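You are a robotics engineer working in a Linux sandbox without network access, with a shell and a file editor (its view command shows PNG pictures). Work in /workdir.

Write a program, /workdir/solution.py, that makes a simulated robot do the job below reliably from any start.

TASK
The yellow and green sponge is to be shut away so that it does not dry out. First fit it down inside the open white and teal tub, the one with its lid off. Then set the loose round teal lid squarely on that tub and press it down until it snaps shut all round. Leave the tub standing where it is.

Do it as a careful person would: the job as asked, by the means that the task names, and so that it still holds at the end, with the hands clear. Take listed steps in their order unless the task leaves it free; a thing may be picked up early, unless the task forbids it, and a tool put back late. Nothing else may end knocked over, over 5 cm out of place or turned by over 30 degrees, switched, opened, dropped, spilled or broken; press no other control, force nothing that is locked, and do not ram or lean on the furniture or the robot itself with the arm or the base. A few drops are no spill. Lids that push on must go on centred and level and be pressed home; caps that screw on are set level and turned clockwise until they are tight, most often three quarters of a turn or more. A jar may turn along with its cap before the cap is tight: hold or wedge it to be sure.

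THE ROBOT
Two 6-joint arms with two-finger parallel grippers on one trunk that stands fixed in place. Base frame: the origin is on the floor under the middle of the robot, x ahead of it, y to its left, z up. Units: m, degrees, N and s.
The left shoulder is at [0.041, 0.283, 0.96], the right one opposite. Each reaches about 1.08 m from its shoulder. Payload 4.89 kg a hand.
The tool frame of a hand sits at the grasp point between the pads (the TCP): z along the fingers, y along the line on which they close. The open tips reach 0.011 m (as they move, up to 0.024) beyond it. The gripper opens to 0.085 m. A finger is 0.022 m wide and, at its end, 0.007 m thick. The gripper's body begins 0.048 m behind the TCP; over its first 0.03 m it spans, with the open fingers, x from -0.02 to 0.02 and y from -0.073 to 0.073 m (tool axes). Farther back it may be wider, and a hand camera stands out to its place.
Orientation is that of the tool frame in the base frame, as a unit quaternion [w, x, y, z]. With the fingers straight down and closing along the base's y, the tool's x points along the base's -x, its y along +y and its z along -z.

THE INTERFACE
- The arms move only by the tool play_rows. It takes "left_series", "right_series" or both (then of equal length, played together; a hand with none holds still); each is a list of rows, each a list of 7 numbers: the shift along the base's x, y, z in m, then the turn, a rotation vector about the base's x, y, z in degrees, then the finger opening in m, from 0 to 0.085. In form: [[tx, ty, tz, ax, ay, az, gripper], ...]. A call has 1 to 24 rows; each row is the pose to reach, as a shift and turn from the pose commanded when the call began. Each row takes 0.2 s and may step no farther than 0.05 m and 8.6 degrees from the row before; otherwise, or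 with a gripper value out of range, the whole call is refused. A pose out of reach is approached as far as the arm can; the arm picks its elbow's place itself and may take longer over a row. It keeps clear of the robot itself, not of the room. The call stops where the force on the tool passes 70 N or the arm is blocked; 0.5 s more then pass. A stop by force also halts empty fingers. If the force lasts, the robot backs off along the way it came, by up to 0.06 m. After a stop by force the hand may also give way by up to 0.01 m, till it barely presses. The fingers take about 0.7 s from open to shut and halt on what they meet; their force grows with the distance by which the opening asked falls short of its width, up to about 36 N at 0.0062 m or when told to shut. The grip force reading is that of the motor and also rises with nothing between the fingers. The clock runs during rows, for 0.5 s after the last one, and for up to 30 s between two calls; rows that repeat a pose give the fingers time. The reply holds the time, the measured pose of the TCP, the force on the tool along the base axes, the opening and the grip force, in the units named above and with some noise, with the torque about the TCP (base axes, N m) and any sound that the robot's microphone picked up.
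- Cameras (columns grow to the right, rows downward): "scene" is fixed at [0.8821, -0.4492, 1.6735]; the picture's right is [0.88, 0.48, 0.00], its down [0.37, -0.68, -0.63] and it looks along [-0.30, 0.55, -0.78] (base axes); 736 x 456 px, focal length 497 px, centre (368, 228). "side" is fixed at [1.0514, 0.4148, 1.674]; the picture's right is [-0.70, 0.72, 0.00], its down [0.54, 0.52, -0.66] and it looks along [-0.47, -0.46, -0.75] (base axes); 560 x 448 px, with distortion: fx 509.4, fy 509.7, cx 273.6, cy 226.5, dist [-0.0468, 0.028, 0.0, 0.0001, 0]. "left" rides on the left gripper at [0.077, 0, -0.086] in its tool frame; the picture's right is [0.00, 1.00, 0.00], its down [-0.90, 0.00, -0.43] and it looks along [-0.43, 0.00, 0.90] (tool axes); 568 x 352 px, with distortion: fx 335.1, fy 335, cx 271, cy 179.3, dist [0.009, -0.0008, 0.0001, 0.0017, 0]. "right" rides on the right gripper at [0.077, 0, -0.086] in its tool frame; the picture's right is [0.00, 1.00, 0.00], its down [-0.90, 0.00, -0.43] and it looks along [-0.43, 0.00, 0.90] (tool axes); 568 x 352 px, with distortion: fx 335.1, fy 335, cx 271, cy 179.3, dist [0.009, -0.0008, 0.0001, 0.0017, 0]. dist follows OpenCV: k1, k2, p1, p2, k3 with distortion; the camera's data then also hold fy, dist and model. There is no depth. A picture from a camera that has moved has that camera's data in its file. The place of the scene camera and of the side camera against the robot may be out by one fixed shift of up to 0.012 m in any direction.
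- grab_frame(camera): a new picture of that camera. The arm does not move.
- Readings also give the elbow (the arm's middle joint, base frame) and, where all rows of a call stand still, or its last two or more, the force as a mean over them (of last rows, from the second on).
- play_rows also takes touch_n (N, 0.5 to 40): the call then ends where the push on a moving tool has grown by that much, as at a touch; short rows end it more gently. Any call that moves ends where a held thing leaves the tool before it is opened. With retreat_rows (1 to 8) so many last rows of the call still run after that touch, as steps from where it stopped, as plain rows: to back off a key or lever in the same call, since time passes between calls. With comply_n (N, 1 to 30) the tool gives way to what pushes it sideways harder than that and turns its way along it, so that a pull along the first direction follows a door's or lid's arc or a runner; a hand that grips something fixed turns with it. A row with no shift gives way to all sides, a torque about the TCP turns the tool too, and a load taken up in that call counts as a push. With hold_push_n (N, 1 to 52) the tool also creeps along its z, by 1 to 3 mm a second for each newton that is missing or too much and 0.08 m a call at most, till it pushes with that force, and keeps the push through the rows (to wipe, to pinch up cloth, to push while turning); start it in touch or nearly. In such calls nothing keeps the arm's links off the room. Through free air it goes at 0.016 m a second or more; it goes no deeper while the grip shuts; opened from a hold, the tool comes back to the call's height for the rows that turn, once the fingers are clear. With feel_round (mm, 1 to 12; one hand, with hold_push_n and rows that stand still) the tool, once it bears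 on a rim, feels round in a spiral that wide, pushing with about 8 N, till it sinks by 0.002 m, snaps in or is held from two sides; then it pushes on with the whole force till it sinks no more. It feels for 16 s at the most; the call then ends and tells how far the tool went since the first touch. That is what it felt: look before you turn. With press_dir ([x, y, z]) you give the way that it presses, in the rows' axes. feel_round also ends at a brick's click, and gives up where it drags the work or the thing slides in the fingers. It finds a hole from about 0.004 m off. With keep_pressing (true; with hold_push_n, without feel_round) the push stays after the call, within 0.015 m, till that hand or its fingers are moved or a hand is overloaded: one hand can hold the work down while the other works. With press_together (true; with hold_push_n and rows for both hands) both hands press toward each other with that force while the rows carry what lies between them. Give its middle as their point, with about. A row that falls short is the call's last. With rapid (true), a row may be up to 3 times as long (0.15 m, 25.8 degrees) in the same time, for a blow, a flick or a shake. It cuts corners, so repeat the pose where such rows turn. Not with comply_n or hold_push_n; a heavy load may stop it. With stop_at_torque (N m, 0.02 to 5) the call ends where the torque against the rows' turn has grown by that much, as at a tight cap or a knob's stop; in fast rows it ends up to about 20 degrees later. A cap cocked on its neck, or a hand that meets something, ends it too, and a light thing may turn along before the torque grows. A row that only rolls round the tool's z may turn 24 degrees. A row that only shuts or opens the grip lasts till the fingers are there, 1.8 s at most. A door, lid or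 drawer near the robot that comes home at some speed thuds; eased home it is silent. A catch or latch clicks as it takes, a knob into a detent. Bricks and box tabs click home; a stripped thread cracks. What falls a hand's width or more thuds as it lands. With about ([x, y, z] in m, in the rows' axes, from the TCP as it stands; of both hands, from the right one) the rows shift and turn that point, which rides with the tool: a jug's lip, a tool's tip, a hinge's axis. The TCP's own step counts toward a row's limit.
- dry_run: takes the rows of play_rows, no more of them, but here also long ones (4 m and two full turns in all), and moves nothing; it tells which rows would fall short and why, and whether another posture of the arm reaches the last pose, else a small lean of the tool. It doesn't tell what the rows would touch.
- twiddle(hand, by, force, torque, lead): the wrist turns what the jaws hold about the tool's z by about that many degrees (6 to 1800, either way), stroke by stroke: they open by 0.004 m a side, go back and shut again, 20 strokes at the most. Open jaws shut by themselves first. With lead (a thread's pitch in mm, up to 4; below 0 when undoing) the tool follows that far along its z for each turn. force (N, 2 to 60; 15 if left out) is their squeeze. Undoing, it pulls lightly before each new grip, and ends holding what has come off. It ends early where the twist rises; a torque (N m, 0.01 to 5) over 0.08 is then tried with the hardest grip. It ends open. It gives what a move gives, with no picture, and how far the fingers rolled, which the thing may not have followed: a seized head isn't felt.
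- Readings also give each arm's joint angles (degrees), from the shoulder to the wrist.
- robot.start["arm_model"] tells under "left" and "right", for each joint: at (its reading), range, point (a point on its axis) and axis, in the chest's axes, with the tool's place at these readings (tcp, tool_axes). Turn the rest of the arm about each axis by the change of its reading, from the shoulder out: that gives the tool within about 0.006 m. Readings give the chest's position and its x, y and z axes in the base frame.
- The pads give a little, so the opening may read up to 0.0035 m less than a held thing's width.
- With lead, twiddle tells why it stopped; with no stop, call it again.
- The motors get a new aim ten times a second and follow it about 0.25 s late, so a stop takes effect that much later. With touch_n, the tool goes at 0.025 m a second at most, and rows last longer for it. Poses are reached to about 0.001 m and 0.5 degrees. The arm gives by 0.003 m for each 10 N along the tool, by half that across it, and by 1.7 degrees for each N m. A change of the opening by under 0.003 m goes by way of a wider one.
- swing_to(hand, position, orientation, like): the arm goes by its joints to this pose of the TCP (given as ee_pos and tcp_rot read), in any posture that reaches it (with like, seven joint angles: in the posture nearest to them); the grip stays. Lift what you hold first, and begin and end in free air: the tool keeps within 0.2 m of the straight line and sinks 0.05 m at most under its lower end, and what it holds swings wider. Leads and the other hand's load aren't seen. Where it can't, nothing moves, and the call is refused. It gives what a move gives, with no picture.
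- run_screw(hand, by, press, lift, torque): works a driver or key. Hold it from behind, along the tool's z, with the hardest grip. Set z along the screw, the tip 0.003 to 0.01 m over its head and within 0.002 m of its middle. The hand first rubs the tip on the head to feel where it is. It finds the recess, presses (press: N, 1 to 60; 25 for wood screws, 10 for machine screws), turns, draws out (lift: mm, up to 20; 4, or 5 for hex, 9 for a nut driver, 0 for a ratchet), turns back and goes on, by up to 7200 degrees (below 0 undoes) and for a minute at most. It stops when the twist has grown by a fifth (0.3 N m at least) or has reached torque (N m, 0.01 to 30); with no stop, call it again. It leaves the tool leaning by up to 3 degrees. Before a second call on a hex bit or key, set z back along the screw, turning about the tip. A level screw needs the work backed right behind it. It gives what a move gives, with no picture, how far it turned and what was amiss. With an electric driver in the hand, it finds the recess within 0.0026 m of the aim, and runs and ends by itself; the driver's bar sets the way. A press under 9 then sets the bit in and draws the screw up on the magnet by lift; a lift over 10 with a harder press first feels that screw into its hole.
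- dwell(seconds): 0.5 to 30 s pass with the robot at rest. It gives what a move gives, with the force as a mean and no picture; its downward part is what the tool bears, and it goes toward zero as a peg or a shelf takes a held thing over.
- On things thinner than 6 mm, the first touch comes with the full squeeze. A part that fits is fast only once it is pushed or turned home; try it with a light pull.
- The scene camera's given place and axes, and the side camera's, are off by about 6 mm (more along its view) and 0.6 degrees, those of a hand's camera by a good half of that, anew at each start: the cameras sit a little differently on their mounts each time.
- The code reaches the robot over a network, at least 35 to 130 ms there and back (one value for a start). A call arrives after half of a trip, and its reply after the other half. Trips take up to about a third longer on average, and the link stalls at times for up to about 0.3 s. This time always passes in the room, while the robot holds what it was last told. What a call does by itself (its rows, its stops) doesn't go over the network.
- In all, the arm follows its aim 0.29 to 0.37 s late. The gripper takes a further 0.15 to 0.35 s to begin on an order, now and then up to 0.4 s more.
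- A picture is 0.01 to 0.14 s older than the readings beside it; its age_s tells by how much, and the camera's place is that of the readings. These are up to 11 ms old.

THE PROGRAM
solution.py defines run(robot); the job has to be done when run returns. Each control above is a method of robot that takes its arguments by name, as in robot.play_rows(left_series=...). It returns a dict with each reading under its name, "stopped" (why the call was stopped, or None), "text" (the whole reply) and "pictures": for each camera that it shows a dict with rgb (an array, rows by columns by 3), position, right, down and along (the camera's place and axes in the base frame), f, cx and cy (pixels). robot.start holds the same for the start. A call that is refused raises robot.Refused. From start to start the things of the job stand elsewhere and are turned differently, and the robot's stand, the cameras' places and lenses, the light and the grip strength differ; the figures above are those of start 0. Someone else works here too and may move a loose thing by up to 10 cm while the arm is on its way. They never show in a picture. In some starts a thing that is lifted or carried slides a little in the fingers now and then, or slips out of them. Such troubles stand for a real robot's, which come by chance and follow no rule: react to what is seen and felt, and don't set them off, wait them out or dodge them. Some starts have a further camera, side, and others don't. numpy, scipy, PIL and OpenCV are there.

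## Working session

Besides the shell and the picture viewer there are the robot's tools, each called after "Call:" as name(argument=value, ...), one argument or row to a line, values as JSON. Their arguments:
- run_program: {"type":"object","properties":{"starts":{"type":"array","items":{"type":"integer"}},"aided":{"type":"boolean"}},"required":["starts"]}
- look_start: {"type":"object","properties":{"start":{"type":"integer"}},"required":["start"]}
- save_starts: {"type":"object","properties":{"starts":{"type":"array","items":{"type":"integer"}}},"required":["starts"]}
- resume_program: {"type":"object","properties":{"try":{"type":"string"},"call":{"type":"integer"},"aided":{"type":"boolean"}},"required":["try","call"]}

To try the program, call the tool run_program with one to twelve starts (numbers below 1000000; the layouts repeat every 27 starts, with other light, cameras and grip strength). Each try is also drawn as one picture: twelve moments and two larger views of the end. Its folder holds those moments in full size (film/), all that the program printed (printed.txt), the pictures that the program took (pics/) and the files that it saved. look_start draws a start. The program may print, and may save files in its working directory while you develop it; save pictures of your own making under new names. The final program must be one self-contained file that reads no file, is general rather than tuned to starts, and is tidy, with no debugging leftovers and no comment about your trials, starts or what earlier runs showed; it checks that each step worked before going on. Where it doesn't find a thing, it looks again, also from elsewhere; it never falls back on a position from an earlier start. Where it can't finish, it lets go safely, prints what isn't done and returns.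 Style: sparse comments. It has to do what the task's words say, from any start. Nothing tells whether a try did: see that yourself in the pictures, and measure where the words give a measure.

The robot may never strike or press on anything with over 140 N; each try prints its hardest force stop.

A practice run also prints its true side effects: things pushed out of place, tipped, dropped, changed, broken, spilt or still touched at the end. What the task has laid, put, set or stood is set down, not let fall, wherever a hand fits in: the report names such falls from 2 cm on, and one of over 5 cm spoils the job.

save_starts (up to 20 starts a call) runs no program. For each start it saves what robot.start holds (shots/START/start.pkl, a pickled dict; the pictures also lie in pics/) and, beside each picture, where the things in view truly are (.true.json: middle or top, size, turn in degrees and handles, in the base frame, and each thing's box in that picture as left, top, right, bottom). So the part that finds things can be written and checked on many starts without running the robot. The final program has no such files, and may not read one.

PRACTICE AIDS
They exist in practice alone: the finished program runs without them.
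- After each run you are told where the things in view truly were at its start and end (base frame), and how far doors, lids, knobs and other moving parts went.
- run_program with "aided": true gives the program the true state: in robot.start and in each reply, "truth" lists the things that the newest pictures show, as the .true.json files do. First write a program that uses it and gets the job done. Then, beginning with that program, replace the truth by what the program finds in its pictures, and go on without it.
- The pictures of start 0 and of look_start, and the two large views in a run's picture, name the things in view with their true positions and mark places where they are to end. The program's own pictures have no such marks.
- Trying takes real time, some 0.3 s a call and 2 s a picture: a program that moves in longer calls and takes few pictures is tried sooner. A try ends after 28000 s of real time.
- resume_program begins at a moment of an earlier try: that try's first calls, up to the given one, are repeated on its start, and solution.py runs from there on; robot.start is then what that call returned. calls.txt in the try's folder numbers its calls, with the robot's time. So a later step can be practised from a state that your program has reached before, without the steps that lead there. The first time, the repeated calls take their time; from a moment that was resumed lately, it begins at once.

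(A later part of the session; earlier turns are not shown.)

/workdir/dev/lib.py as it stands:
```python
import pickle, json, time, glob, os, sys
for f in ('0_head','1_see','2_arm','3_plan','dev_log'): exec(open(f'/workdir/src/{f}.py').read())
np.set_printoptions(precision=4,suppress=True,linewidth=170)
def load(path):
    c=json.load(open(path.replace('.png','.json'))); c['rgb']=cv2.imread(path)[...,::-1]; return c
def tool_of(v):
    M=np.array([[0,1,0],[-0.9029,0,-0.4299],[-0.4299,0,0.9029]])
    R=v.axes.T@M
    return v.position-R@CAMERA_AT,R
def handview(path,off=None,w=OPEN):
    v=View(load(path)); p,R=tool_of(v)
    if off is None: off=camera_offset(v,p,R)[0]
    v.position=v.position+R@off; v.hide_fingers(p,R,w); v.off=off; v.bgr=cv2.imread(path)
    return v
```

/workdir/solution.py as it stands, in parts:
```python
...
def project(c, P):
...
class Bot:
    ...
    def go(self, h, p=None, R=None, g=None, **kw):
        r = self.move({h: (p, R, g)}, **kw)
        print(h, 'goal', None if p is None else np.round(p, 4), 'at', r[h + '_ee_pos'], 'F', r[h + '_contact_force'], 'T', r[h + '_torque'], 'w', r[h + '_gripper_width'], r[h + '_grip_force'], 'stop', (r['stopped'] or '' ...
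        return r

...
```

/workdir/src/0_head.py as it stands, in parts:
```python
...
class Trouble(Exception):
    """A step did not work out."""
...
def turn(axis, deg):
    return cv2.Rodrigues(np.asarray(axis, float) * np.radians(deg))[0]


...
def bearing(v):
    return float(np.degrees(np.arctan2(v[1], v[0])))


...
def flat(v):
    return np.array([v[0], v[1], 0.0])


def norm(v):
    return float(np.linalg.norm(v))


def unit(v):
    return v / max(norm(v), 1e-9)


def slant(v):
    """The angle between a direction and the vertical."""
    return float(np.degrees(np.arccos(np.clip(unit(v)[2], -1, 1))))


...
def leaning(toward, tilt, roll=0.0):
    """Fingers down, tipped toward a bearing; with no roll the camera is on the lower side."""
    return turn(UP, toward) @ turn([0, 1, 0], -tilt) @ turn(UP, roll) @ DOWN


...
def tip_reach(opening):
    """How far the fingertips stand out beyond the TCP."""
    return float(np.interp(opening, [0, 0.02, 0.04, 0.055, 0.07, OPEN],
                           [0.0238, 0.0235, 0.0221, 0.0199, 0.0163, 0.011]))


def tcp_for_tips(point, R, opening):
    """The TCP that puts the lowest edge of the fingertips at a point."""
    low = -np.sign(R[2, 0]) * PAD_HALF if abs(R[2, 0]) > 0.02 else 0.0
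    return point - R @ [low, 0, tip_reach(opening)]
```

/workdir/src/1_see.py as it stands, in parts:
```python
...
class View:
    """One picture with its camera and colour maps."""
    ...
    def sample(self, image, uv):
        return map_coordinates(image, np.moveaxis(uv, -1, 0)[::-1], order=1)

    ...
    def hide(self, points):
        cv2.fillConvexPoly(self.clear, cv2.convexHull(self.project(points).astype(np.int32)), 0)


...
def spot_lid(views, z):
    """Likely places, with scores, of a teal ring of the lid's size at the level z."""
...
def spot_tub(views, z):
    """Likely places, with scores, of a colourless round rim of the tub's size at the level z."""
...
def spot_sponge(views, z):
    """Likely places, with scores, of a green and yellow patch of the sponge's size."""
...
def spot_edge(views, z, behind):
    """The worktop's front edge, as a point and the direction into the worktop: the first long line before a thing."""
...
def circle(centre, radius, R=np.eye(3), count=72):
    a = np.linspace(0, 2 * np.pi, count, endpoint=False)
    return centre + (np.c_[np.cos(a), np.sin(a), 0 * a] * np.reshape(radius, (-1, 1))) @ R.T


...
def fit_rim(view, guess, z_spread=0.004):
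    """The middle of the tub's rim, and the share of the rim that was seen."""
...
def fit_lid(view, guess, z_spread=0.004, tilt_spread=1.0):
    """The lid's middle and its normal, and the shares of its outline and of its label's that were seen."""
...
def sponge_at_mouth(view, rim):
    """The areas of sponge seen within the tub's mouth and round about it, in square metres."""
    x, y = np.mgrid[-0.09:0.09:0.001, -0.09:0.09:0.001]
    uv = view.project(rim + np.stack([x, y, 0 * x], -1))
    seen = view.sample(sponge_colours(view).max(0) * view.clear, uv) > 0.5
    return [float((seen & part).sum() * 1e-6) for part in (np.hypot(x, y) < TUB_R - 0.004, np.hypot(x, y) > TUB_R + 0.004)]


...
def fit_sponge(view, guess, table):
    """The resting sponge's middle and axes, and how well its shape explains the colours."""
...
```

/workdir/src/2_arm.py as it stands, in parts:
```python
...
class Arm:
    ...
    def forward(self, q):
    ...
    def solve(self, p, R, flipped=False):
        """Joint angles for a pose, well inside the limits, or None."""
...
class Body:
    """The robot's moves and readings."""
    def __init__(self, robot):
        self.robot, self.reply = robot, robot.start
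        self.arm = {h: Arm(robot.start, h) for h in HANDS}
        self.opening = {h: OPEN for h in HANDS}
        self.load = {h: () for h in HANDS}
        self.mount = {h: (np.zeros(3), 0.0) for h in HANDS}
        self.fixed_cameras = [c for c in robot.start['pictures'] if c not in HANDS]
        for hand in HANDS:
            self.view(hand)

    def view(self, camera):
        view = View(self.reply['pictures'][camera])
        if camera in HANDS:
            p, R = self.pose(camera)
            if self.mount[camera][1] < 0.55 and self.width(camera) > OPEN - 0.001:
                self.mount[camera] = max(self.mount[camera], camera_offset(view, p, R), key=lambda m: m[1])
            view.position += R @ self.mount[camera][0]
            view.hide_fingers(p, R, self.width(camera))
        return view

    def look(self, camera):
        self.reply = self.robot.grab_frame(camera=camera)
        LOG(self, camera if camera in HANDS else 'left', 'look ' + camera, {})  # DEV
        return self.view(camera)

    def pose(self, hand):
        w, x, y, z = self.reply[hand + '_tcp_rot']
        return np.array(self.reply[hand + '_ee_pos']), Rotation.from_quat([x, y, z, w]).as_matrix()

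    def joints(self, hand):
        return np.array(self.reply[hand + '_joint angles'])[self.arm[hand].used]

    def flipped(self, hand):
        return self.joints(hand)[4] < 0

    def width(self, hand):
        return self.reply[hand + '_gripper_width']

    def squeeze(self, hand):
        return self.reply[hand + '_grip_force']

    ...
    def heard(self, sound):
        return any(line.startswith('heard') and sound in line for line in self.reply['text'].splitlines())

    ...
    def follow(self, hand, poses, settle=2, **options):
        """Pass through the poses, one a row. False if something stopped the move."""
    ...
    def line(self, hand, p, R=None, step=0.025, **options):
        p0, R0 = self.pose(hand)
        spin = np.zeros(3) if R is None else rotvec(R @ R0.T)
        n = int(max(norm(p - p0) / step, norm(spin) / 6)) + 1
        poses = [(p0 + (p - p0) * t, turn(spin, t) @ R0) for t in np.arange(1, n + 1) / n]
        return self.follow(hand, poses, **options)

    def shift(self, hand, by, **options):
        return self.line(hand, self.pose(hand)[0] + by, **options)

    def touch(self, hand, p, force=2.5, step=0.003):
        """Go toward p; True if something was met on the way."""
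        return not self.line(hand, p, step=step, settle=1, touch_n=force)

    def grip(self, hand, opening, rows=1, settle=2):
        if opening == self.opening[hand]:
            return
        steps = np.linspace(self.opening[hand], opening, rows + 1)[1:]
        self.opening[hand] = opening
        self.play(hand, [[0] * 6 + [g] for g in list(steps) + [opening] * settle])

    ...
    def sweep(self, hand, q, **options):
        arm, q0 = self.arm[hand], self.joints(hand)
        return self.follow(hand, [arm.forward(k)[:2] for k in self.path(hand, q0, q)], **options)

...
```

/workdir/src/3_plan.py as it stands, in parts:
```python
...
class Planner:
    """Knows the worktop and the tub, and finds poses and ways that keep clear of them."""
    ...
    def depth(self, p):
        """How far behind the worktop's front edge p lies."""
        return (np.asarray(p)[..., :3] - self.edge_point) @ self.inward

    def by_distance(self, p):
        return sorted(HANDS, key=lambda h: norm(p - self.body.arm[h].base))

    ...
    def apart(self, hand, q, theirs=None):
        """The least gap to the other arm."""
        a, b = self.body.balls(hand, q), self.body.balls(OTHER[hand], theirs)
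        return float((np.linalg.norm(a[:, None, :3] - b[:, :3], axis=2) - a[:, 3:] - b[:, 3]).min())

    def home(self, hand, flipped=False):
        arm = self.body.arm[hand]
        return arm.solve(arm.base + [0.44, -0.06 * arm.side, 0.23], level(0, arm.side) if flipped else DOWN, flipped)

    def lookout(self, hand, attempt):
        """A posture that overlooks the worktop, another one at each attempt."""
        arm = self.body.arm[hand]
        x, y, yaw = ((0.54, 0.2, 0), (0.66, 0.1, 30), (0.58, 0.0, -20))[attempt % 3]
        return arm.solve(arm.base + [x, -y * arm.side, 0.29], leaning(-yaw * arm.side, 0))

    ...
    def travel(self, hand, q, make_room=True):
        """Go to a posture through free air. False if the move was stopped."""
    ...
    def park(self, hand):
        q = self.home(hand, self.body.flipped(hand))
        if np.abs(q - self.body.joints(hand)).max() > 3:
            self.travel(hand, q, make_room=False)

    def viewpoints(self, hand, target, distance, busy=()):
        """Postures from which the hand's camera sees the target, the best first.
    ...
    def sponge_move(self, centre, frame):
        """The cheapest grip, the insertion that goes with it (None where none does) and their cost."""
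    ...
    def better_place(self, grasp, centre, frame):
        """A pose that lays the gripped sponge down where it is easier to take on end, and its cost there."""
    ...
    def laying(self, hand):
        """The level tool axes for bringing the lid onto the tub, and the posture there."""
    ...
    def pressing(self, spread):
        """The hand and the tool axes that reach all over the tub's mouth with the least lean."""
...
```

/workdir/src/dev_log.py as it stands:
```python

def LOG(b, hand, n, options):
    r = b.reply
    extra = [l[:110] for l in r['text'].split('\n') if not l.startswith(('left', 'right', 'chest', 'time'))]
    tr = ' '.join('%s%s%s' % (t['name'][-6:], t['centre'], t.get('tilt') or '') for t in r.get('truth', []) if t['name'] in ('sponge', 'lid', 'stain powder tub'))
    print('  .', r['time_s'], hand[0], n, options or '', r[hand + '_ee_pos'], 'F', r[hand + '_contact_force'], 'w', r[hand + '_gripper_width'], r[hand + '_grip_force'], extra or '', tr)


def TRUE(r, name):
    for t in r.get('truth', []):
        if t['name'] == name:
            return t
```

```bash
cd /workdir && cat > src/4_job.py <<'E'

# ---------------------------------------------------------------- finding things

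class Finder:
    """Keeps the places of the sponge, the lid and the tub up to date."""

    def __init__(self, body, plan):
        self.body, self.plan = body, plan
        self.sponge, self.sponge_frame = None, None
        self.lid, self.lid_normal, self.face_up = None, UP, True

    def free_hands(self):
        return [h for h in HANDS if not self.body.load[h]]

    def survey(self, attempt):
        for hand in self.free_hands():
            self.plan.travel(hand, self.plan.lookout(hand, attempt))
        return [self.body.look(camera) for camera in self.body.fixed_cameras + self.free_hands()]

    def map_worktop(self):
        """First places of everything; the level at which the pictures agree on the lid is the worktop's."""
        plan = self.plan
        for attempt in range(3):
            views = self.survey(attempt)
            score, self.lid = max((spot_lid(views, z)[0] for z in np.arange(0.6, 1.08, 0.012)), key=lambda f: f[0])
            if score > 1.0:
                break
        else:
            raise Trouble('the lid was not found')
        plan.table = self.lid[2] - LID_H / 2
        plan.edge_point, plan.inward = spot_edge(views, plan.table, self.lid)
        plan.tub = self.spot('tub', views)[0]
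        self.find('tub', z_spread=0.05)
        plan.table = plan.tub[2] - TUB_H
        plan.edge_point, plan.inward = spot_edge(views, plan.table, self.lid)
        self.sponge, self.lid = self.spot('sponge', views)[0], self.spot('lid', views)[0]
        print('map', score, plan.table, plan.edge_point, plan.inward, plan.tub, self.sponge, self.lid, self.body.mount)  # DEV

    def spot(self, thing, views):
        """Likely places of a thing, the best first."""
        table = self.plan.table
        if thing == 'tub':
            found = spot_tub(views, table + TUB_H)
        elif thing == 'sponge':
            found = spot_sponge(views, table + SPONGE[2])
        else:
            found = spot_lid(views, table + LID_H / 2) + spot_lid(views, table + TUB_H)[:1]
        found.sort(key=lambda f: -f[0])
        return [p for score, p in found if score > 0.6 * found[0][0]] or [found[0][1]]

    def hide_tub(self, view):
        view.hide(np.vstack([circle(self.plan.tub - UP * h, TUB_R + 0.002) for h in (0, TUB_H)]))

    def measure_tub(self, view, guess, z_spread=0.001):
        rim, share = fit_rim(view, guess, z_spread)
        print('  rim', rim, share)  # DEV
        if share < (0.45 if norm(rim - self.plan.tub) < 0.003 else 0.65) or abs(rim[2] - guess[2]) > 0.003 + z_spread:
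            return False
        self.plan.tub = rim if z_spread > 0.01 else np.r_[rim[:2], self.plan.table + TUB_H]
        return True

    def measure_sponge(self, view, guess):
        self.hide_tub(view)
        centre, frame, match = fit_sponge(view, guess, self.plan.table)
        print('  sponge', centre, bearing(frame[:, 0]), frame[2], match)  # DEV
        if match < 0.7:
            return False
        self.sponge, self.sponge_frame = centre, frame
        return True

    def measure_lid(self, view, guess):
        on_table = guess[2] < self.plan.table + TUB_H / 2
        centre, normal, (outline, label) = fit_lid(view, guess, *((0.001, 2) if on_table else (0.003, 8)))
        print('  lid', centre, np.degrees(normal[:2]), outline, label)  # DEV
        if (outline < 0.65 and outline + label < 0.95) or abs(centre[2] - guess[2]) > 0.015:
            return False
        middle, ring_ = (np.median(view.sample(view.teal, view.project(circle(centre, r)))) for r in (0.028, 0.046))
        self.lid, self.lid_normal, self.face_up = centre, normal, label > 0.3 or middle < 0.5 * ring_
        return True

    def measure(self, thing, hand, guess, **options):
        """Look with one hand from where it is."""
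        view = self.body.look(hand)
        fit = {'tub': self.measure_tub, 'sponge': self.measure_sponge, 'lid': self.measure_lid}[thing]
        return fit(view, guess, **options) or any(fit(view, k, **options) for k in self.spot(thing, [view]))

    def find(self, thing, seen_by=None, **options):
        """Measure a thing from close by, and search the worktop if it is not at its last place."""
        guesses = [{'tub': self.plan.tub, 'sponge': self.sponge, 'lid': self.lid}[thing]]
        if seen_by and self.measure(thing, seen_by, guesses[0], **options):
            return
        for attempt in range(4):
            if attempt:
                guesses = self.spot(thing, self.survey(attempt - 1))
            for guess in guesses:
                hands = [h for h in sorted(self.plan.by_distance(guess), key=self.body.flipped) if h in self.free_hands()]
                for hand in hands:
                    busy = [self.body.joints(OTHER[hand])] if self.body.load[OTHER[hand]] else []
                    views = self.plan.viewpoints(hand, guess, 0.24, busy)
                    if views:
                        self.body.grip(hand, OPEN)
                        self.plan.travel(hand, views[attempt % len(views)])
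                        if self.measure(thing, hand, guess, **options):
                            return
                        break
        raise Trouble(f'the {thing} was not found')

    def watch_tub(self, hand, busy):
        """Post an idle hand where it sees the tub while the other arm takes the busy postures."""
        views = self.plan.viewpoints(hand, self.plan.tub, 0.27, [*busy, self.body.joints(OTHER[hand])])
        if not views:
            self.plan.park(hand)
            return None
        self.body.grip(hand, OPEN)
        self.plan.travel(hand, views[0], make_room=False)
        return hand


# ---------------------------------------------------------------- the job

class Job:
    def __init__(self, robot):
        self.body = Body(robot)
        self.plan = Planner(self.body)
        self.eyes = Finder(self.body, self.plan)
        self.taken_from = None
        self.edge_felt = False

    def holds(self, hand):
        """Whether the fingers still squeeze something."""
        if self.body.squeeze(hand) < 2.5 or self.body.width(hand) < 0.004:
            self.body.load[hand] = ()
        return bool(self.body.load[hand])

    def lay_down(self, hand, p, R, opening):
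        """Set what the hand holds on the worktop and draw the hand away."""
        body = self.body
        self.plan.travel(hand, body.arm[hand].solve(p + UP * 0.04, R, body.flipped(hand)))
        if self.holds(hand):
            body.touch(hand, p, force=4)
        self.release(hand, opening)
        body.shift(hand, -R[:, 2] * 0.045 + UP * 0.01, step=0.012)

    def release(self, hand, opening):
        self.body.grip(hand, opening, rows=4)
        self.body.load[hand] = ()

    # The sponge

    def stow_sponge(self):
        body, plan, eyes = self.body, self.plan, self.eyes
        eyes.find('sponge')
        relays = 0
        for _ in range(10):
            centre, frame = eyes.sponge, eyes.sponge_frame
            grasp, insertion, cost = plan.sponge_move(centre, frame)
            if grasp is None:
                raise Trouble('there is no room to grip the sponge')
            hand = grasp['hand']
            place = plan.better_place(grasp, centre, frame) if cost > 25 and relays < 2 else (None, None, np.inf)
            print('plan', hand, cost, grasp['cost'], slant(-grasp['R'][:, 2]), insertion and slant(-insertion['R'][:, 2]), place[2])  # DEV
            if insertion is None and place[0] is None:
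                raise Trouble('the sponge cannot be brought into the tub')
            watcher = insertion and eyes.watch_tub(OTHER[hand], [grasp['q'], *insertion['qs']])
            body.grip(hand, grasp['opening'])
            plan.travel(hand, grasp['q'])
            eyes.find('sponge', seen_by=hand)
            turned = np.abs(frame.T @ eyes.sponge_frame).diagonal().min() < np.cos(np.radians(8))
            if norm(eyes.sponge - centre) > 0.006 or turned or norm(body.pose(hand)[0] - grasp['before']) > 0.01:
                continue
            if self.pick_sponge(grasp):
                if place[2] < cost - 8:
                    relays += 1
                    self.lay_down(hand, *place[:2], grasp['opening'])
                    eyes.sponge = place[0] + place[1] @ grasp['centre']
                elif self.sponge_is_in(self.insert_sponge(grasp, watcher)):
                    return
            eyes.find('sponge')
        raise Trouble('the sponge would not go into the tub')

    def pick_sponge(self, grasp):
        body, hand, R = self.body, grasp['hand'], grasp['R']
        body.line(hand, grasp['p'] - R[:, 2] * 0.035 + UP * 0.003, R, step=0.012)
        if not body.touch(hand, grasp['p'], force=5, step=0.005):
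            body.grip(hand, grasp['held'], rows=2, settle=3)
            body.load[hand] = [(*(grasp['centre'] + grasp['axis'] * d), 0.036) for d in (-0.02, 0.022)]
            self.taken_from = (grasp['p'], R, grasp['opening'])
            if self.holds(hand):
                body.shift(hand, UP * 0.04, step=0.012)
            if self.holds(hand):
                return True
        body.grip(hand, grasp['opening'])
        body.line(hand, grasp['before'], step=0.012)
        return False

    def insert_sponge(self, grasp, watcher):
        """Lower the sponge into the tub and let go. False if it was lost or put back on the way."""
        body, plan, hand = self.body, self.plan, grasp['hand']
        for _ in range(5):
            insertion, tub = plan.insertion(grasp), plan.tub
            if insertion is None:
                break
            if not watcher or plan.apart(hand, insertion['qs'][0]) < 0.03:
                watcher = self.eyes.watch_tub(OTHER[hand], insertion['qs'])
            plan.travel(hand, insertion['qs'][1])
            if not self.holds(hand):
                return False
            if watcher:
                self.eyes.find('tub', seen_by=watcher)
            if norm(plan.tub - tub) > 0.004:
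                continue
            goal = insertion['p'] + plan.tub - tub
            body.touch(hand, goal, force=4, step=0.005)
            if not self.holds(hand):
                body.line(hand, insertion['above'], step=0.012)
                return False
            deep = body.pose(hand)[0][2] < goal[2] + 0.012
            if deep:
                self.release(hand, grasp['free'])
            body.line(hand, insertion['above'], step=0.008)
            if deep:
                return True
        self.lay_down(hand, *self.taken_from)
        return False

    def sponge_is_in(self, put_there):
        """Look into the tub, and tuck down whatever of the sponge shows in its mouth."""
        body, plan = self.body, self.plan
        for tucks in range(3):
            self.eyes.find('tub')
            inside, outside = sponge_at_mouth(body.last_view, plan.tub)
            print('mouth', inside, outside)  # DEV
            if inside < 1e-4:
                return (put_there or tucks > 0) and outside < 1e-4
            if outside < 3e-5 and (put_there or tucks):
                return True
            hand, R, q = plan.pressing(0)
            body.grip(hand, 0)
            plan.travel(hand, q)
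            body.touch(hand, tcp_for_tips(plan.tub - UP * 0.022, R, 0), force=15, step=0.005)
            body.line(hand, body.arm[hand].forward(q)[0], step=0.012)
        raise Trouble('the sponge sticks out of the tub')

    # The lid

    def shut_tub(self):
        plan, eyes = self.plan, self.eyes
        watcher, nudges = None, 0
        for _ in range(20):
            eyes.find('lid', seen_by=watcher)
            if eyes.lid[2] < plan.table + TUB_H / 2:
                watcher, nudges = None, 0
                if not self.edge_felt:
                    self.feel_edge()
                if plan.depth(eyes.lid) > LID_INSIDE + 0.008:
                    self.pull_lid()
                else:
                    watcher = self.fetch_lid()
            elif not eyes.face_up:
                raise Trouble('the lid lies upside down on the tub')
            elif self.lid_is_square() and self.press_lid():
                return
            else:
                nudges += 1
                watcher = self.nudge_lid(0.001 + 0.002 * nudges)
        raise Trouble('the lid would not go on')

    def feel_edge(self):
        """Touch the worktop's front edge with the fingertips."""
        body, plan = self.body, self.plan
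        hand, R = plan.by_distance(self.eyes.lid)[0], leaning(bearing(plan.inward), 0)
        spot = self.eyes.lid - plan.inward * plan.depth(self.eyes.lid)
        sideways = np.cross(UP, plan.inward) * body.arm[hand].side
        spot += sideways * max(0.16 - (spot - plan.tub) @ sideways, 0)
        spot[2] = plan.table - 0.011 + tip_reach(PULL_OPENING)
        body.grip(hand, PULL_OPENING)
        for out in (0.04, 0.09, 0.14):
            start = spot - plan.inward * out
            plan.travel(hand, body.arm[hand].solve(start + UP * 0.04, R))
            if not body.touch(hand, start, force=3, step=0.005):
                self.edge_felt = body.touch(hand, spot + plan.inward * 0.04, force=3, step=0.004)
                if self.edge_felt:
                    plan.edge_point = body.pose(hand)[0] + plan.inward * PAD_HALF
                body.shift(hand, -plan.inward * 0.008)
            body.shift(hand, UP * 0.05)
            if self.edge_felt:
                print('edge', plan.edge_point)  # DEV
                return
        raise Trouble('the edge of the worktop was not found')

    def pull_lid(self):
        body, plan = self.body, self.plan
        for hand in plan.by_distance(self.eyes.lid):
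            pull = plan.pull(hand, self.eyes.lid)
            if pull:
                break
        else:
            raise Trouble('the lid is out of reach')
        body.grip(hand, PULL_OPENING)
        plan.travel(hand, pull['q'])
        body.line(hand, pull['start'] + UP * 0.02, step=0.015)
        touched = body.touch(hand, pull['start'] - UP * 0.006, force=3, step=0.002)
        error = body.pose(hand)[0][2] - pull['start'][2]
        print('table error', error, touched, slant(-pull['R'][:, 2]), bearing(pull['back']))  # DEV
        if touched and error < 0.005:
            lift = UP * (error + 0.003)
            body.line(hand, pull['start'] + lift)
            body.line(hand, pull['end'] + lift, step=0.01)
            body.shift(hand, pull['back'] * 0.005)
            self.eyes.lid = pull['goal']
        body.shift(hand, UP * 0.05)

    def fetch_lid(self):
        """Pinch the overhanging lid and lay it on the tub. Returns the hand that watches the tub."""
        body, plan, eyes = self.body, self.plan, self.eyes
        lid, face_up = eyes.lid, eyes.face_up
        for hand in plan.by_distance(lid):
            pinch = plan.pinch(hand, lid, face_up)
            if pinch:
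                break
        else:
            raise Trouble('there is no room to pinch the lid')
        body.grip(hand, 0.035)
        plan.travel(hand, pinch['q'])
        watcher = eyes.watch_tub(OTHER[hand], [plan.laying(hand)[1]])
        eyes.find('lid', seen_by=hand)
        if norm(eyes.lid - lid) > 0.006 or not body.flipped(hand):
            return None
        body.line(hand, pinch['front'], pinch['R'], step=0.02)
        if not body.touch(hand, pinch['p'], force=3, step=0.005):
            body.grip(hand, 0, rows=3, settle=3)
            body.load[hand] = [(x, 0, 0.059 + z, 0.022) for x, z, _ in circle(0, 0.032, count=6)]
            self.taken_from = (pinch['p'], pinch['R'], 0.035)
        if not self.holds(hand):
            body.grip(hand, 0.035)
            body.line(hand, pinch['front'], step=0.012)
            body.shift(hand, UP * 0.09)
            return None
        self.lift_lid(hand, lid, face_up)
        if self.holds(hand):
            self.lay_lid(hand, watcher)
        return watcher if eyes.lid[2] > plan.table + TUB_H / 2 else None

    def lift_lid(self, hand, lid, face_up):
        """Raise the lid in over the worktop and above the tub's rim, its top side up."""
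        body, plan = self.body, self.plan
        p, R = body.pose(hand)
        inward = max((d for d in (0.07, 0.04, 0.02) if norm(flat(lid + plan.inward * d - plan.tub)) > 0.125), default=0)
        heights = [0.004, 0.01, 0.02, 0.035, 0.05, 0.07, 0.09, 0.11, 0.13, 0.145, 0.155]
        way = [(p + UP * h + plan.inward * np.clip(1.2 * (h - 0.012), 0, inward), R) for h in heights]
        if body.follow(hand, way) and not face_up:
            body.sweep(hand, body.joints(hand) * [1, 1, 1, 1, 1, -1])

    def lay_lid(self, hand, watcher):
        """Lay the lid on the rim, a little short of the middle: the lower finger stays outside the tub."""
        body, plan, eyes = self.body, self.plan, self.eyes
        for _ in range(4):
            tub = plan.tub
            eyes.find('tub', seen_by=watcher)
            R, q = plan.laying(hand)
            if watcher and norm(plan.tub - tub) < 0.02 and plan.apart(hand, q) > 0.03:
                break
            watcher = eyes.watch_tub(OTHER[hand], [q])
        ahead, aside = R[:, 2], R[:, 0]
        goal = plan.tub - ahead * (TUB_R + 0.004 + tip_reach(0.01)) + UP * (LID_H / 2 + 0.001)
        body.line(hand, goal + UP * 0.022, R, step=0.025)
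        if not self.holds(hand):
            return
        expected = goal + UP * 0.021 + ahead * (tip_reach(0.01) + LID_R - PINCH)
        if watcher and eyes.measure_lid(body.look(watcher), expected):
            goal += aside * np.clip((plan.tub - eyes.lid) @ aside, -0.02, 0.02)
            body.line(hand, goal + UP * 0.018, step=0.005)
        body.touch(hand, goal, force=2.5, step=0.002)
        self.release(hand, 0.04)
        body.shift(hand, -ahead * 0.03, step=0.005)
        eyes.lid = plan.tub - ahead * (PINCH + 0.002) + UP * 0.003

    def lid_is_square(self):
        return slant(self.eyes.lid_normal) < 2.3 and self.eyes.lid[2] < self.plan.tub[2] + 0.004

    def nudge_lid(self, beyond):
        """Push a cocked lid along the rim till its skirt drops over. Returns the hand that watches."""
        body, plan, eyes = self.body, self.plan, self.eyes
        # A cocked lid hangs down on the side to which it is off.
        off = flat(eyes.lid - plan.tub)
        if norm(off) > 0.045:
            plan.tub = np.r_[eyes.lid[:2], plan.tub[2]] - 0.1 * flat(eyes.lid_normal)
            off = flat(eyes.lid - plan.tub)
        nudge = plan.nudge(plan.tub + unit(off + 0.05 * flat(eyes.lid_normal)) * (norm(off) + 1e-3), beyond)
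        if nudge is None:
            raise Trouble('the lid cannot be reached for centring')
        hand = nudge['hand']
        watcher = OTHER[hand]
        if plan.apart(hand, nudge['qs'][2]) < 0.03 or not body.flipped(hand):
            watcher = eyes.watch_tub(watcher, nudge['qs'])
        body.grip(hand, 0)
        if body.flipped(hand) and norm(body.pose(hand)[0] - nudge['before']) < 0.08:
            body.line(hand, nudge['before'], nudge['R'], step=0.01)
        else:
            plan.travel(hand, nudge['qs'][0])
        body.line(hand, nudge['start'], step=0.006)
        body.touch(hand, nudge['end'], force=5, step=0.0015)
        body.line(hand, nudge['start'], step=0.005, settle=0)
        body.line(hand, nudge['before'], step=0.01)
        eyes.lid = plan.tub + UP * 0.001
        return watcher

    def press_lid(self):
        """Press the lid's middle till it snaps, then all round. True if it then lies evenly low."""
        body, plan, eyes = self.body, self.plan, self.eyes
        for _ in range(3):
            plan.tub = np.r_[eyes.lid[:2], plan.tub[2]]
            hand, R, q = plan.pressing(0.04)
            body.grip(hand, 0)
            plan.travel(hand, q)
            eyes.find('lid', seen_by=hand)
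            if not self.lid_is_square():
                return False
            if norm(flat(eyes.lid - plan.tub)) < 0.006 and body.opening[hand] == 0:
                break
        top = np.r_[eyes.lid[:2], plan.tub[2] + 0.005]

        def press(point, force):
            body.line(hand, tcp_for_tips(point + UP * 0.006, R, 0), R, step=0.012)
            body.touch(hand, tcp_for_tips(point - UP * 0.025, R, 0), force=force, step=0.0014)
            snapped, height = body.heard('snap'), body.pose(hand)[0][2] - tcp_for_tips(point, R, 0)[2]
            body.line(hand, tcp_for_tips(point + UP * 0.006, R, 0), step=0.006, settle=0)
            print('press', force, snapped, height)  # DEV
            return snapped or body.heard('snap'), height

        for force in (20, 32, 45):
            snapped = press(top, force)[0]
            if snapped:
                break
        around = [press(point, min(force, 25)) for point in circle(top, 0.04, count=4)]
        body.line(hand, body.arm[hand].forward(q)[0])
        self.snapped = self.snapped or snapped or any(s for s, _ in around)
        return self.snapped and np.ptp([h for _, h in around]) < 0.002

    def clear_hands(self):
        """Set down whatever is still held and move both hands away."""
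        for hand in HANDS:
            try:
                if self.holds(hand):
                    self.lay_down(hand, *self.taken_from)
                self.plan.park(hand)
            except (Trouble, self.body.robot.Refused) as trouble:
                print(f'The {hand} hand could not be cleared: {trouble}')


def run(robot):
    job = Job(robot)
    left_to_do = 'the sponge is not in the tub and the lid is not on'
    try:
        job.eyes.map_worktop()
        job.stow_sponge()
        left_to_do = 'the lid is not snapped shut'
        job.shut_tub()
        print('The sponge is in the tub and the lid has snapped shut.')
    except (Trouble, robot.Refused) as trouble:
        print(f'Not done: {left_to_do} ({trouble}).')
    job.clear_hands()
E
python3 - <<'E'
s=open('/workdir/src/4_job.py').read()
s=s.replace("        self.edge_felt = False\n","        self.edge_felt = self.snapped = False\n")
open('/workdir/src/4_job.py','w').write(s)
s=open('/workdir/src/2_arm.py').read()
s=s.replace("""        return self.view(camera)
""","""        self.last_view = self.view(camera)
        return self.last_view
""").replace("        for hand in HANDS:\n            self.view(hand)\n","        self.last_view = None\n        for hand in HANDS:\n            self.view(hand)\n")
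open('/workdir/src/2_arm.py','w').write(s)
s=open('/workdir/src/dev_log.py').read()
open('/workdir/src/dev_log.py','w').write("\nnp.set_printoptions(precision=4, suppress=True, linewidth=200)\n"+s)
E
cat > dev/build.py <<'E'
import sys
dev = len(sys.argv) > 1 and sys.argv[1] == 'dev'
parts = ['0_head', '1_see', '2_arm', '3_plan'] + (['dev_log'] if dev else []) + ['4_job']
text = '\n\n\n'.join(open(f'/workdir/src/{p}.py').read().strip('\n') for p in parts) + '\n'
if not dev:
    text = ''.join(l for l in text.splitlines(True) if not l.rstrip().endswith('# DEV'))
for extra in sys.argv[2:]:
    text += '\n\n' + open(extra).read()
compile(text, 'solution.py', 'exec')
open('/workdir/solution.py', 'w').write(text)
print(len(text.splitlines()), 'lines')
E
python3 dev/build.py dev
cat > dev/t4.py <<'E'
exec(open('dev/lib.py').read())
EDGE=[.68,.695,.73,.725,.675,.675,.755,.69,.69,.665,.74,.73,.615,.615,.75,.635,.64,.62,.635,.675,.68,.7,.675,.685,.665,.615,.66]
class Rb: pass
for s in range(27):
    rb=Rb(); rb.start=pickle.load(open(f'shots/{s}/start.pkl','rb'))
    th={t['name']:t for t in json.load(open(f'shots/{s}/pics/000_scene.true.json'))['things']}
    b=Body(rb); P=Planner(b); P.table=0.858; P.edge_point=np.array([EDGE[s],0,0.858]); P.inward=np.array([1.,0,0])
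    P.tub=np.r_[th['stain powder tub']['centre'][:2],0.983]
    lid=spot_lid([b.view(c) for c in rb.start['pictures']],0.863)[0][1]
    c=np.array(th['sponge']['corners']); e=[flat(c[1]-c[0]),flat(c[2]-c[1])]; u=max(e,key=norm)
    fr=turn(UP,bearing(u)); t0=time.time(); c=np.array(th['sponge']['centre'])
    g,i,k=P.sponge_move(c,fr)
    bp=P.better_place(g,c,fr)[2] if k>25 else None
    w=len(P.viewpoints(OTHER[g['hand']],P.tub,0.27,[g['q'],*i['qs']])) if i else None
    pl=P.pull('left',lid); pn=pl and P.pinch('left',pl['goal']); R,q=P.laying('left'); w2=len(P.viewpoints('right',P.tub,0.27,[q]))
    h,Rp,qp=P.pressing(0.04)
    print(s,g['hand'][0],'%.0f'%k,'tp %.0f'%slant(-g['R'][:,2]),'ti',i and round(slant(-i['R'][:,2])),bp,w,'| pull',pl and (round(slant(-pl['R'][:,2])),round(bearing(pl['back']))),pn and (round(bearing(pn['R'][:,2])),pn['q'].round()),'lay',round(bearing(R[:,2])),w2,'press',h,round(slant(-Rp[:,2])),round(time.time()-t0,1))
print([P.lookout(h,k) for h in HANDS for k in range(3)],[P.home(h,f) for h in HANDS for f in (0,1)])
E
python3 dev/t4.py
```

```text
1347 lines
0 r 18 tp 50 ti 25 None 7 | pull (0, 0) (0, array([  15.,   16.,  128.,   54., -105.,   90.])) lay -32 11 press left 0 0.5
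1 r 12 tp 50 ti 25 None 5 | pull (0, 0) (0, array([  16.,   17.,  126.,   53., -106.,   90.])) lay -29 11 press right 20 0.4
2 r 16 tp 50 ti 40 None 5 | pull (10, 0) (0, array([  5.,  17., 126.,  53., -95.,  90.])) lay -20 7 press left 25 0.5
3 r 12 tp 50 ti 25 None 5 | pull (10, 0) (0, array([  14.,   20.,  122.,   52., -104.,   90.])) lay -30 10 press right 20 0.5
4 r 32 tp 10 ti 45 12.148195345200934 6 | pull (0, 0) (0, array([  17.,   16.,  128.,   54., -107.,   90.])) lay -30 10 press right 20 1.4
5 r 12 tp 50 ti 25 None 5 | pull (0, 0) (0, array([  16.,   15.,  128.,   54., -106.,   90.])) lay -28 11 press left 10 0.5
6 r 22 tp 50 ti 25 None 5 | pull (10, 0) (0, array([  13.,   22.,  118.,   50., -103.,   90.])) lay -32 11 press right 20 0.4
7 r 17 tp 60 ti 15 None 7 | pull (0, 0) (0, array([  6.,  13., 131.,  55., -96.,  90.])) lay -25 11 press left 0 0.5
8 r 12 tp 50 ti 25 None 5 | pull (0, 0) (0, array([  13.,   16.,  128.,   54., -103.,   90.])) lay -29 10 press right 25 0.5
9 l 19 tp 40 ti 35 None 1 | pull (0, 0) (0, array([  6.,  11., 135.,  56., -96.,  90.])) lay -26 9 press left 25 0.5
10 r 16 tp 40 ti 35 None 2 | pull (10, 0) (0, array([  20.,   24.,  115.,   49., -110.,   90.])) lay -30 9 press right 30 0.3
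11 l 12 tp 50 ti 25 None 5 | pull (10, 0) (0, array([  14.,   20.,  121.,   51., -104.,   90.])) lay -25 10 press left 15 0.4
12 r 12 tp 50 ti 25 None 7 | pull (0, 0) (0, array([  8.,   6., 142.,  57., -98.,  90.])) lay -26 12 press left 0 0.5
13 r 12 tp 50 ti 25 None 7 | pull (0, 0) (0, array([  18.,   10.,  136.,   56., -108.,   90.])) lay -29 12 press left 0 0.6
14 r 12 tp 50 ti 25 None 5 | pull (10, 0) (0, array([  6.,  19., 123.,  52., -96.,  90.])) lay -25 10 press left 5 0.5
15 r 12 tp 60 ti 15 None 7 | pull (0, 0) (0, array([  16.,   11.,  135.,   56., -106.,   90.])) lay -28 12 press left 0 0.6
16 r 13 tp 50 ti 25 None 5 | pull (0, 0) (0, array([  7.,   8., 138.,  57., -97.,  90.])) lay -24 10 press left 15 0.5
17 r 12 tp 50 ti 25 None 6 | pull (0, 0) (0, array([  26.,   14.,  131.,   55., -116.,   90.])) lay -40 11 press right 0 0.5
18 r 12 tp 50 ti 25 None 7 | pull (0, 0) (0, array([  7.,   8., 139.,  57., -97.,  90.])) lay -23 10 press left 10 0.5
19 r 19 tp 50 ti 25 None 7 | pull (0, 0) (0, array([  17.,   16.,  128.,   54., -107.,   90.])) lay -29 12 press left 5 0.6
20 r 17 tp 50 ti 25 None 5 | pull (0, 0) (0, array([  14.,   15.,  129.,   54., -104.,   90.])) lay -31 10 press right 20 0.4
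21 r 12 tp 60 ti 15 None 7 | pull (0, 0) (0, array([  14.,   17.,  126.,   53., -104.,   90.])) lay -29 12 press left 0 0.5
22 r 18 tp 60 ti 20 None 5 | pull (0, 0) (0, array([  14.,   15.,  130.,   54., -104.,   90.])) lay -30 10 press right 20 0.5
23 r 12 tp 50 ti 25 None 5 | pull (0, 0) (0, array([  5.,  13., 133.,  55., -95.,  90.])) lay -27 10 press left 20 0.5
24 r 12 tp 60 ti 15 None 6 | pull (0, 0) (0, array([  7.,  11., 135.,  56., -97.,  90.])) lay -27 12 press left 0 0.5
25 r 12 tp 50 ti 25 None 5 | pull (0, 0) (0, array([  8.,   6., 142.,  57., -98.,  90.])) lay -25 10 press left 10 0.5
26 r 17 tp 40 ti 35 None 7 | pull (0, 0) (0, array([  17.,   14.,  130.,   54., -107.,   90.])) lay -32 11 press right 5 0.4
[array([ 6.8697, 11.61  , 61.2244, 72.8324, 90.0002,  6.8697]), array([ -2.9645,  27.0441,  39.9108,  66.9543,  90.    , -32.9645]), array([-13.3553,  12.2395,  60.4473,  72.6847,  90.0002,   6.6447]), array([ 6.8689, 11.6055, 61.2215, 72.8278, 90.0043,  6.8632]), array([ -2.9627,  27.0446,  39.9001,  66.9469,  90.0041, -32.9684]), array([-13.3561,  12.235 ,  60.4443,  72.6802,  90.0043,   6.6382])] [array([-9.7949, -8.8178, 91.1916, 82.3719, 90.    , -9.7951]), array([-23.5389, -33.3374, 127.0032,   3.6592, -66.4611,  89.9974]), array([-9.7958, -8.8224, 91.1891, 82.3677, 90.0041, -9.8017]), array([-23.5261, -33.347 , 127.    ,   3.6521, -66.4667,  89.9954])]
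```

Call:
run_program(
  starts=[0],
  aided=true,
)

```text
start 0: the program crashed; ended at 5 s after 3 calls; force stops 0; side effects: none; picture: runs/008_start0/film.png
truly, at the start (base frame, m): sponge middle [0.868, -0.094, 0.874]; stain powder tub middle [0.735, 0.004, 0.921], turned 56.0 degrees
truly, at the end (base frame, m): sponge middle [0.868, -0.094, 0.874]; stain powder tub middle [0.735, 0.004, 0.921], turned 56.0 degrees; lid middle [0.82, 0.2, 0.863], turned -90.0 degrees
  . 2.4 l 7  [0.5999, 0.2202, 1.2489] F [0.0, -0.3, 0.6] w 0.0851 0.1  sponge[0.868, -0.094, 0.874] er tub[0.735, 0.004, 0.921] lid[0.82, 0.2, 0.863]
  . 5.0 r 9  [0.6002, -0.2196, 1.2485] F [-0.7, 0.5, -0.6] w 0.0851 0.1  sponge[0.868, -0.094, 0.874] er tub[0.735, 0.004, 0.921] lid[0.82, 0.2, 0.863]
Traceback (most recent call last):
  File "solution.py", line 1340, in run
    job.eyes.map_worktop()
    ~~~~~~~~~~~~~~~~~~~~^^
  File "solution.py", line 909, in map_worktop
    views = self.survey(attempt)
  File "solution.py", line 903, in survey
    return [self.body.look(camera) for camera in self.body.fixed_cameras + self.free_hands()]
            ~~~~~~~~~~~~~~^^^^^^^^
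  File "solution.py", line 492, in look
    LOG(self, camera if camera in HANDS else 'left', 'look ' + camera, {})  # DEV
    ~~~^^^^^^^^^^^^^^^^^^^^^^^^^^^^^^^^^^^^^^^^^^^^^^^^^^^^^^^^^^^^^^^^^^^
  File "solution.py", line 878, in LOG
    print('  .', r['time_s'], hand[0], n, options or '', r[hand + '_ee_pos'], 'F', r[hand + '_contact_force'], 'w', r[hand + '_gripper_width'], r[hand + '_grip_force'], extra or '', tr)
                 ~^^^^^^^^^^
KeyError: 'time_s'
```

```bash
cd /workdir && python3 - <<'E'
s=open('src/2_arm.py').read()
s=s.replace("""    def view(self, camera):
        view = View(self.reply['pictures'][camera])
""","""    def view(self, camera, reply):
        view = View(reply['pictures'][camera])
""")
s=s.replace("""        self.reply = self.robot.grab_frame(camera=camera)
        LOG(self, camera if camera in HANDS else 'left', 'look ' + camera, {})  # DEV
        self.last_view = self.view(camera)
""","""        self.last_view = self.view(camera, self.robot.grab_frame(camera=camera))
        LOG(self, camera, None, {})  # DEV
""").replace("            self.view(hand)\n","            self.view(hand, robot.start)\n")
open('src/2_arm.py','w').write(s)
s=open('src/dev_log.py').read()
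s=s.replace("def LOG(b, hand, n, options):\n","CALLS = [0]\n\n\ndef LOG(b, hand, n, options):\n    CALLS[0] += 1\n    if n is None:\n        return print('  #%d look' % CALLS[0], hand)\n").replace("print('  .', r","print('  #%d' % CALLS[0], r")
open('src/dev_log.py','w').write(s)
E
sed -i 's/b.view(c) for c/b.view(c,rb.start) for c/' dev/t4.py; python3 dev/build.py dev
```

```text
1352 lines
```

Call:
run_program(
  starts=[0],
  aided=true,
)

```text
start 0: the program ran to its end; ended at 228 s after 98 calls; force stops 0; side effects: none; picture: runs/009_start0/film.png
truly, at the start (base frame, m): sponge middle [0.868, -0.094, 0.874]; stain powder tub middle [0.735, 0.004, 0.921], turned 56.0 degrees
truly, at the end (base frame, m): sponge middle [0.74, -0.001, 0.91]; stain powder tub middle [0.741, 0.004, 0.921], turned 56.0 degrees
truly, parts that move: top drawer slides from 0 (shut) to 440 (open) mm: 0 at the start, 0 to 0 on the way, 0 at the end; second drawer slides from 0 (shut) to 440 (open) mm: 0 at the start, 0 to 0 on the way, 0 at the end; right cupboard door turns from 0 (shut) to 95 (open) degrees: 0 at the start, 0 to 0 on the way, 0 at the end
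27.7  sponge[0.74, -0.001, 0.91] er tub[0.741, 0.004, 0.921] lid[0.741, 0.004, 0.982]
press 20 False 0.0003192698343201794
  #87 199.6 r 7  [0.7407, 0.0429, 1.0166] F [-0.5, 0.6, -0.9] w 0.0 27.7  sponge[0.74, -0.001, 0.91] er tub[0.741, 0.004, 0.921] lid[0.741, 0.004, 0.982]
  #88 203.2 r 24 {'touch_n': 20} [0.7402, 0.0438, 1.0109] F [-0.5, -0.6, 2.0] w 0.0 25.6 ['stopped in row 15 (right hand): the force on the tool changed by as much as was asked; the commanded pose now '] sponge[0.74, -0.001, 0.909] er tub[0.741, 0.004, 0.921] lid[0.741, 0.004, 0.982]
  #89 204.1 r 1  [0.7409, 0.0427, 1.0146] F [0.0, -0.1, -0.2] w 0.0 27.5  sponge[0.74, -0.001, 0.91] er tub[0.741, 0.004, 0.921] lid[0.741, 0.004, 0.982]
press 20 False 0.0004192698343201684
  #90 206.1 r 7  [0.7001, 0.0049, 1.0168] F [0.4, 0.2, 0.0] w 0.0 26.8  sponge[0.74, -0.001, 0.91] er tub[0.741, 0.004, 0.921] lid[0.741, 0.004, 0.982]
  #91 209.7 r 24 {'touch_n': 20} [0.7009, 0.0037, 1.0108] F [1.7, 0.7, 2.6] w 0.0 26.2 ['stopped in row 15 (right hand): the force on the tool changed by as much as was asked; the commanded pose now '] sponge[0.74, -0.001, 0.91] er tub[0.741, 0.004, 0.921] lid[0.741, 0.004, 0.982]
  #92 210.6 r 1  [0.6996, 0.0046, 1.0153] F [0.3, 1.0, 0.8] w 0.0 27.3  sponge[0.74, -0.001, 0.91] er tub[0.741, 0.004, 0.921] lid[0.741, 0.004, 0.982]
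press 20 False 0.0003192698343201794
  #93 212.7 r 7  [0.741, -0.0376, 1.0158] F [-0.7, 0.1, -0.2] w 0.0 27.8  sponge[0.74, -0.001, 0.91] er tub[0.741, 0.004, 0.921] lid[0.741, 0.004, 0.982]
  #94 216.3 r 23 {'touch_n': 20} [0.7408, -0.0374, 1.0109] F [1.6, 0.5, 1.5] w 0.0 26.1 ['stopped in row 15 (right hand): the force on the tool changed by as much as was asked; the commanded pose now '] sponge[0.74, -0.001, 0.909] er tub[0.741, 0.004, 0.921] lid[0.741, 0.004, 0.982]
  #95 217.2 r 1  [0.7397, -0.0361, 1.0159] F [0.3, 0.9, -1.4] w 0.0 27.6  sponge[0.74, -0.001, 0.91] er tub[0.741, 0.004, 0.921] lid[0.741, 0.004, 0.982]
press 20 False 0.0004192698343201684
  #96 218.9 r 5  [0.7406, 0.0039, 1.0597] F [-0.2, 0.2, 0.4] w 0.0 27.8  sponge[0.74, -0.001, 0.91] er tub[0.741, 0.004, 0.921] lid[0.741, 0.004, 0.982]
The sponge is in the tub and the lid has snapped shut.
  #97 223.4 l 19  [0.5005, 0.3604, 1.1899] F [0.1, 1.0, -0.4] w 0.0001 28.5  sponge[0.74, -0.001, 0.91] er tub[0.741, 0.004, 0.921] lid[0.741, 0.004, 0.982]
  #98 228.3 r 21  [0.4997, -0.3613, 1.1893] F [0.1, 0.9, -0.1] w 0.0 27.8  sponge[0.74, -0.001, 0.91] er tub[0.741, 0.004, 0.921]
```

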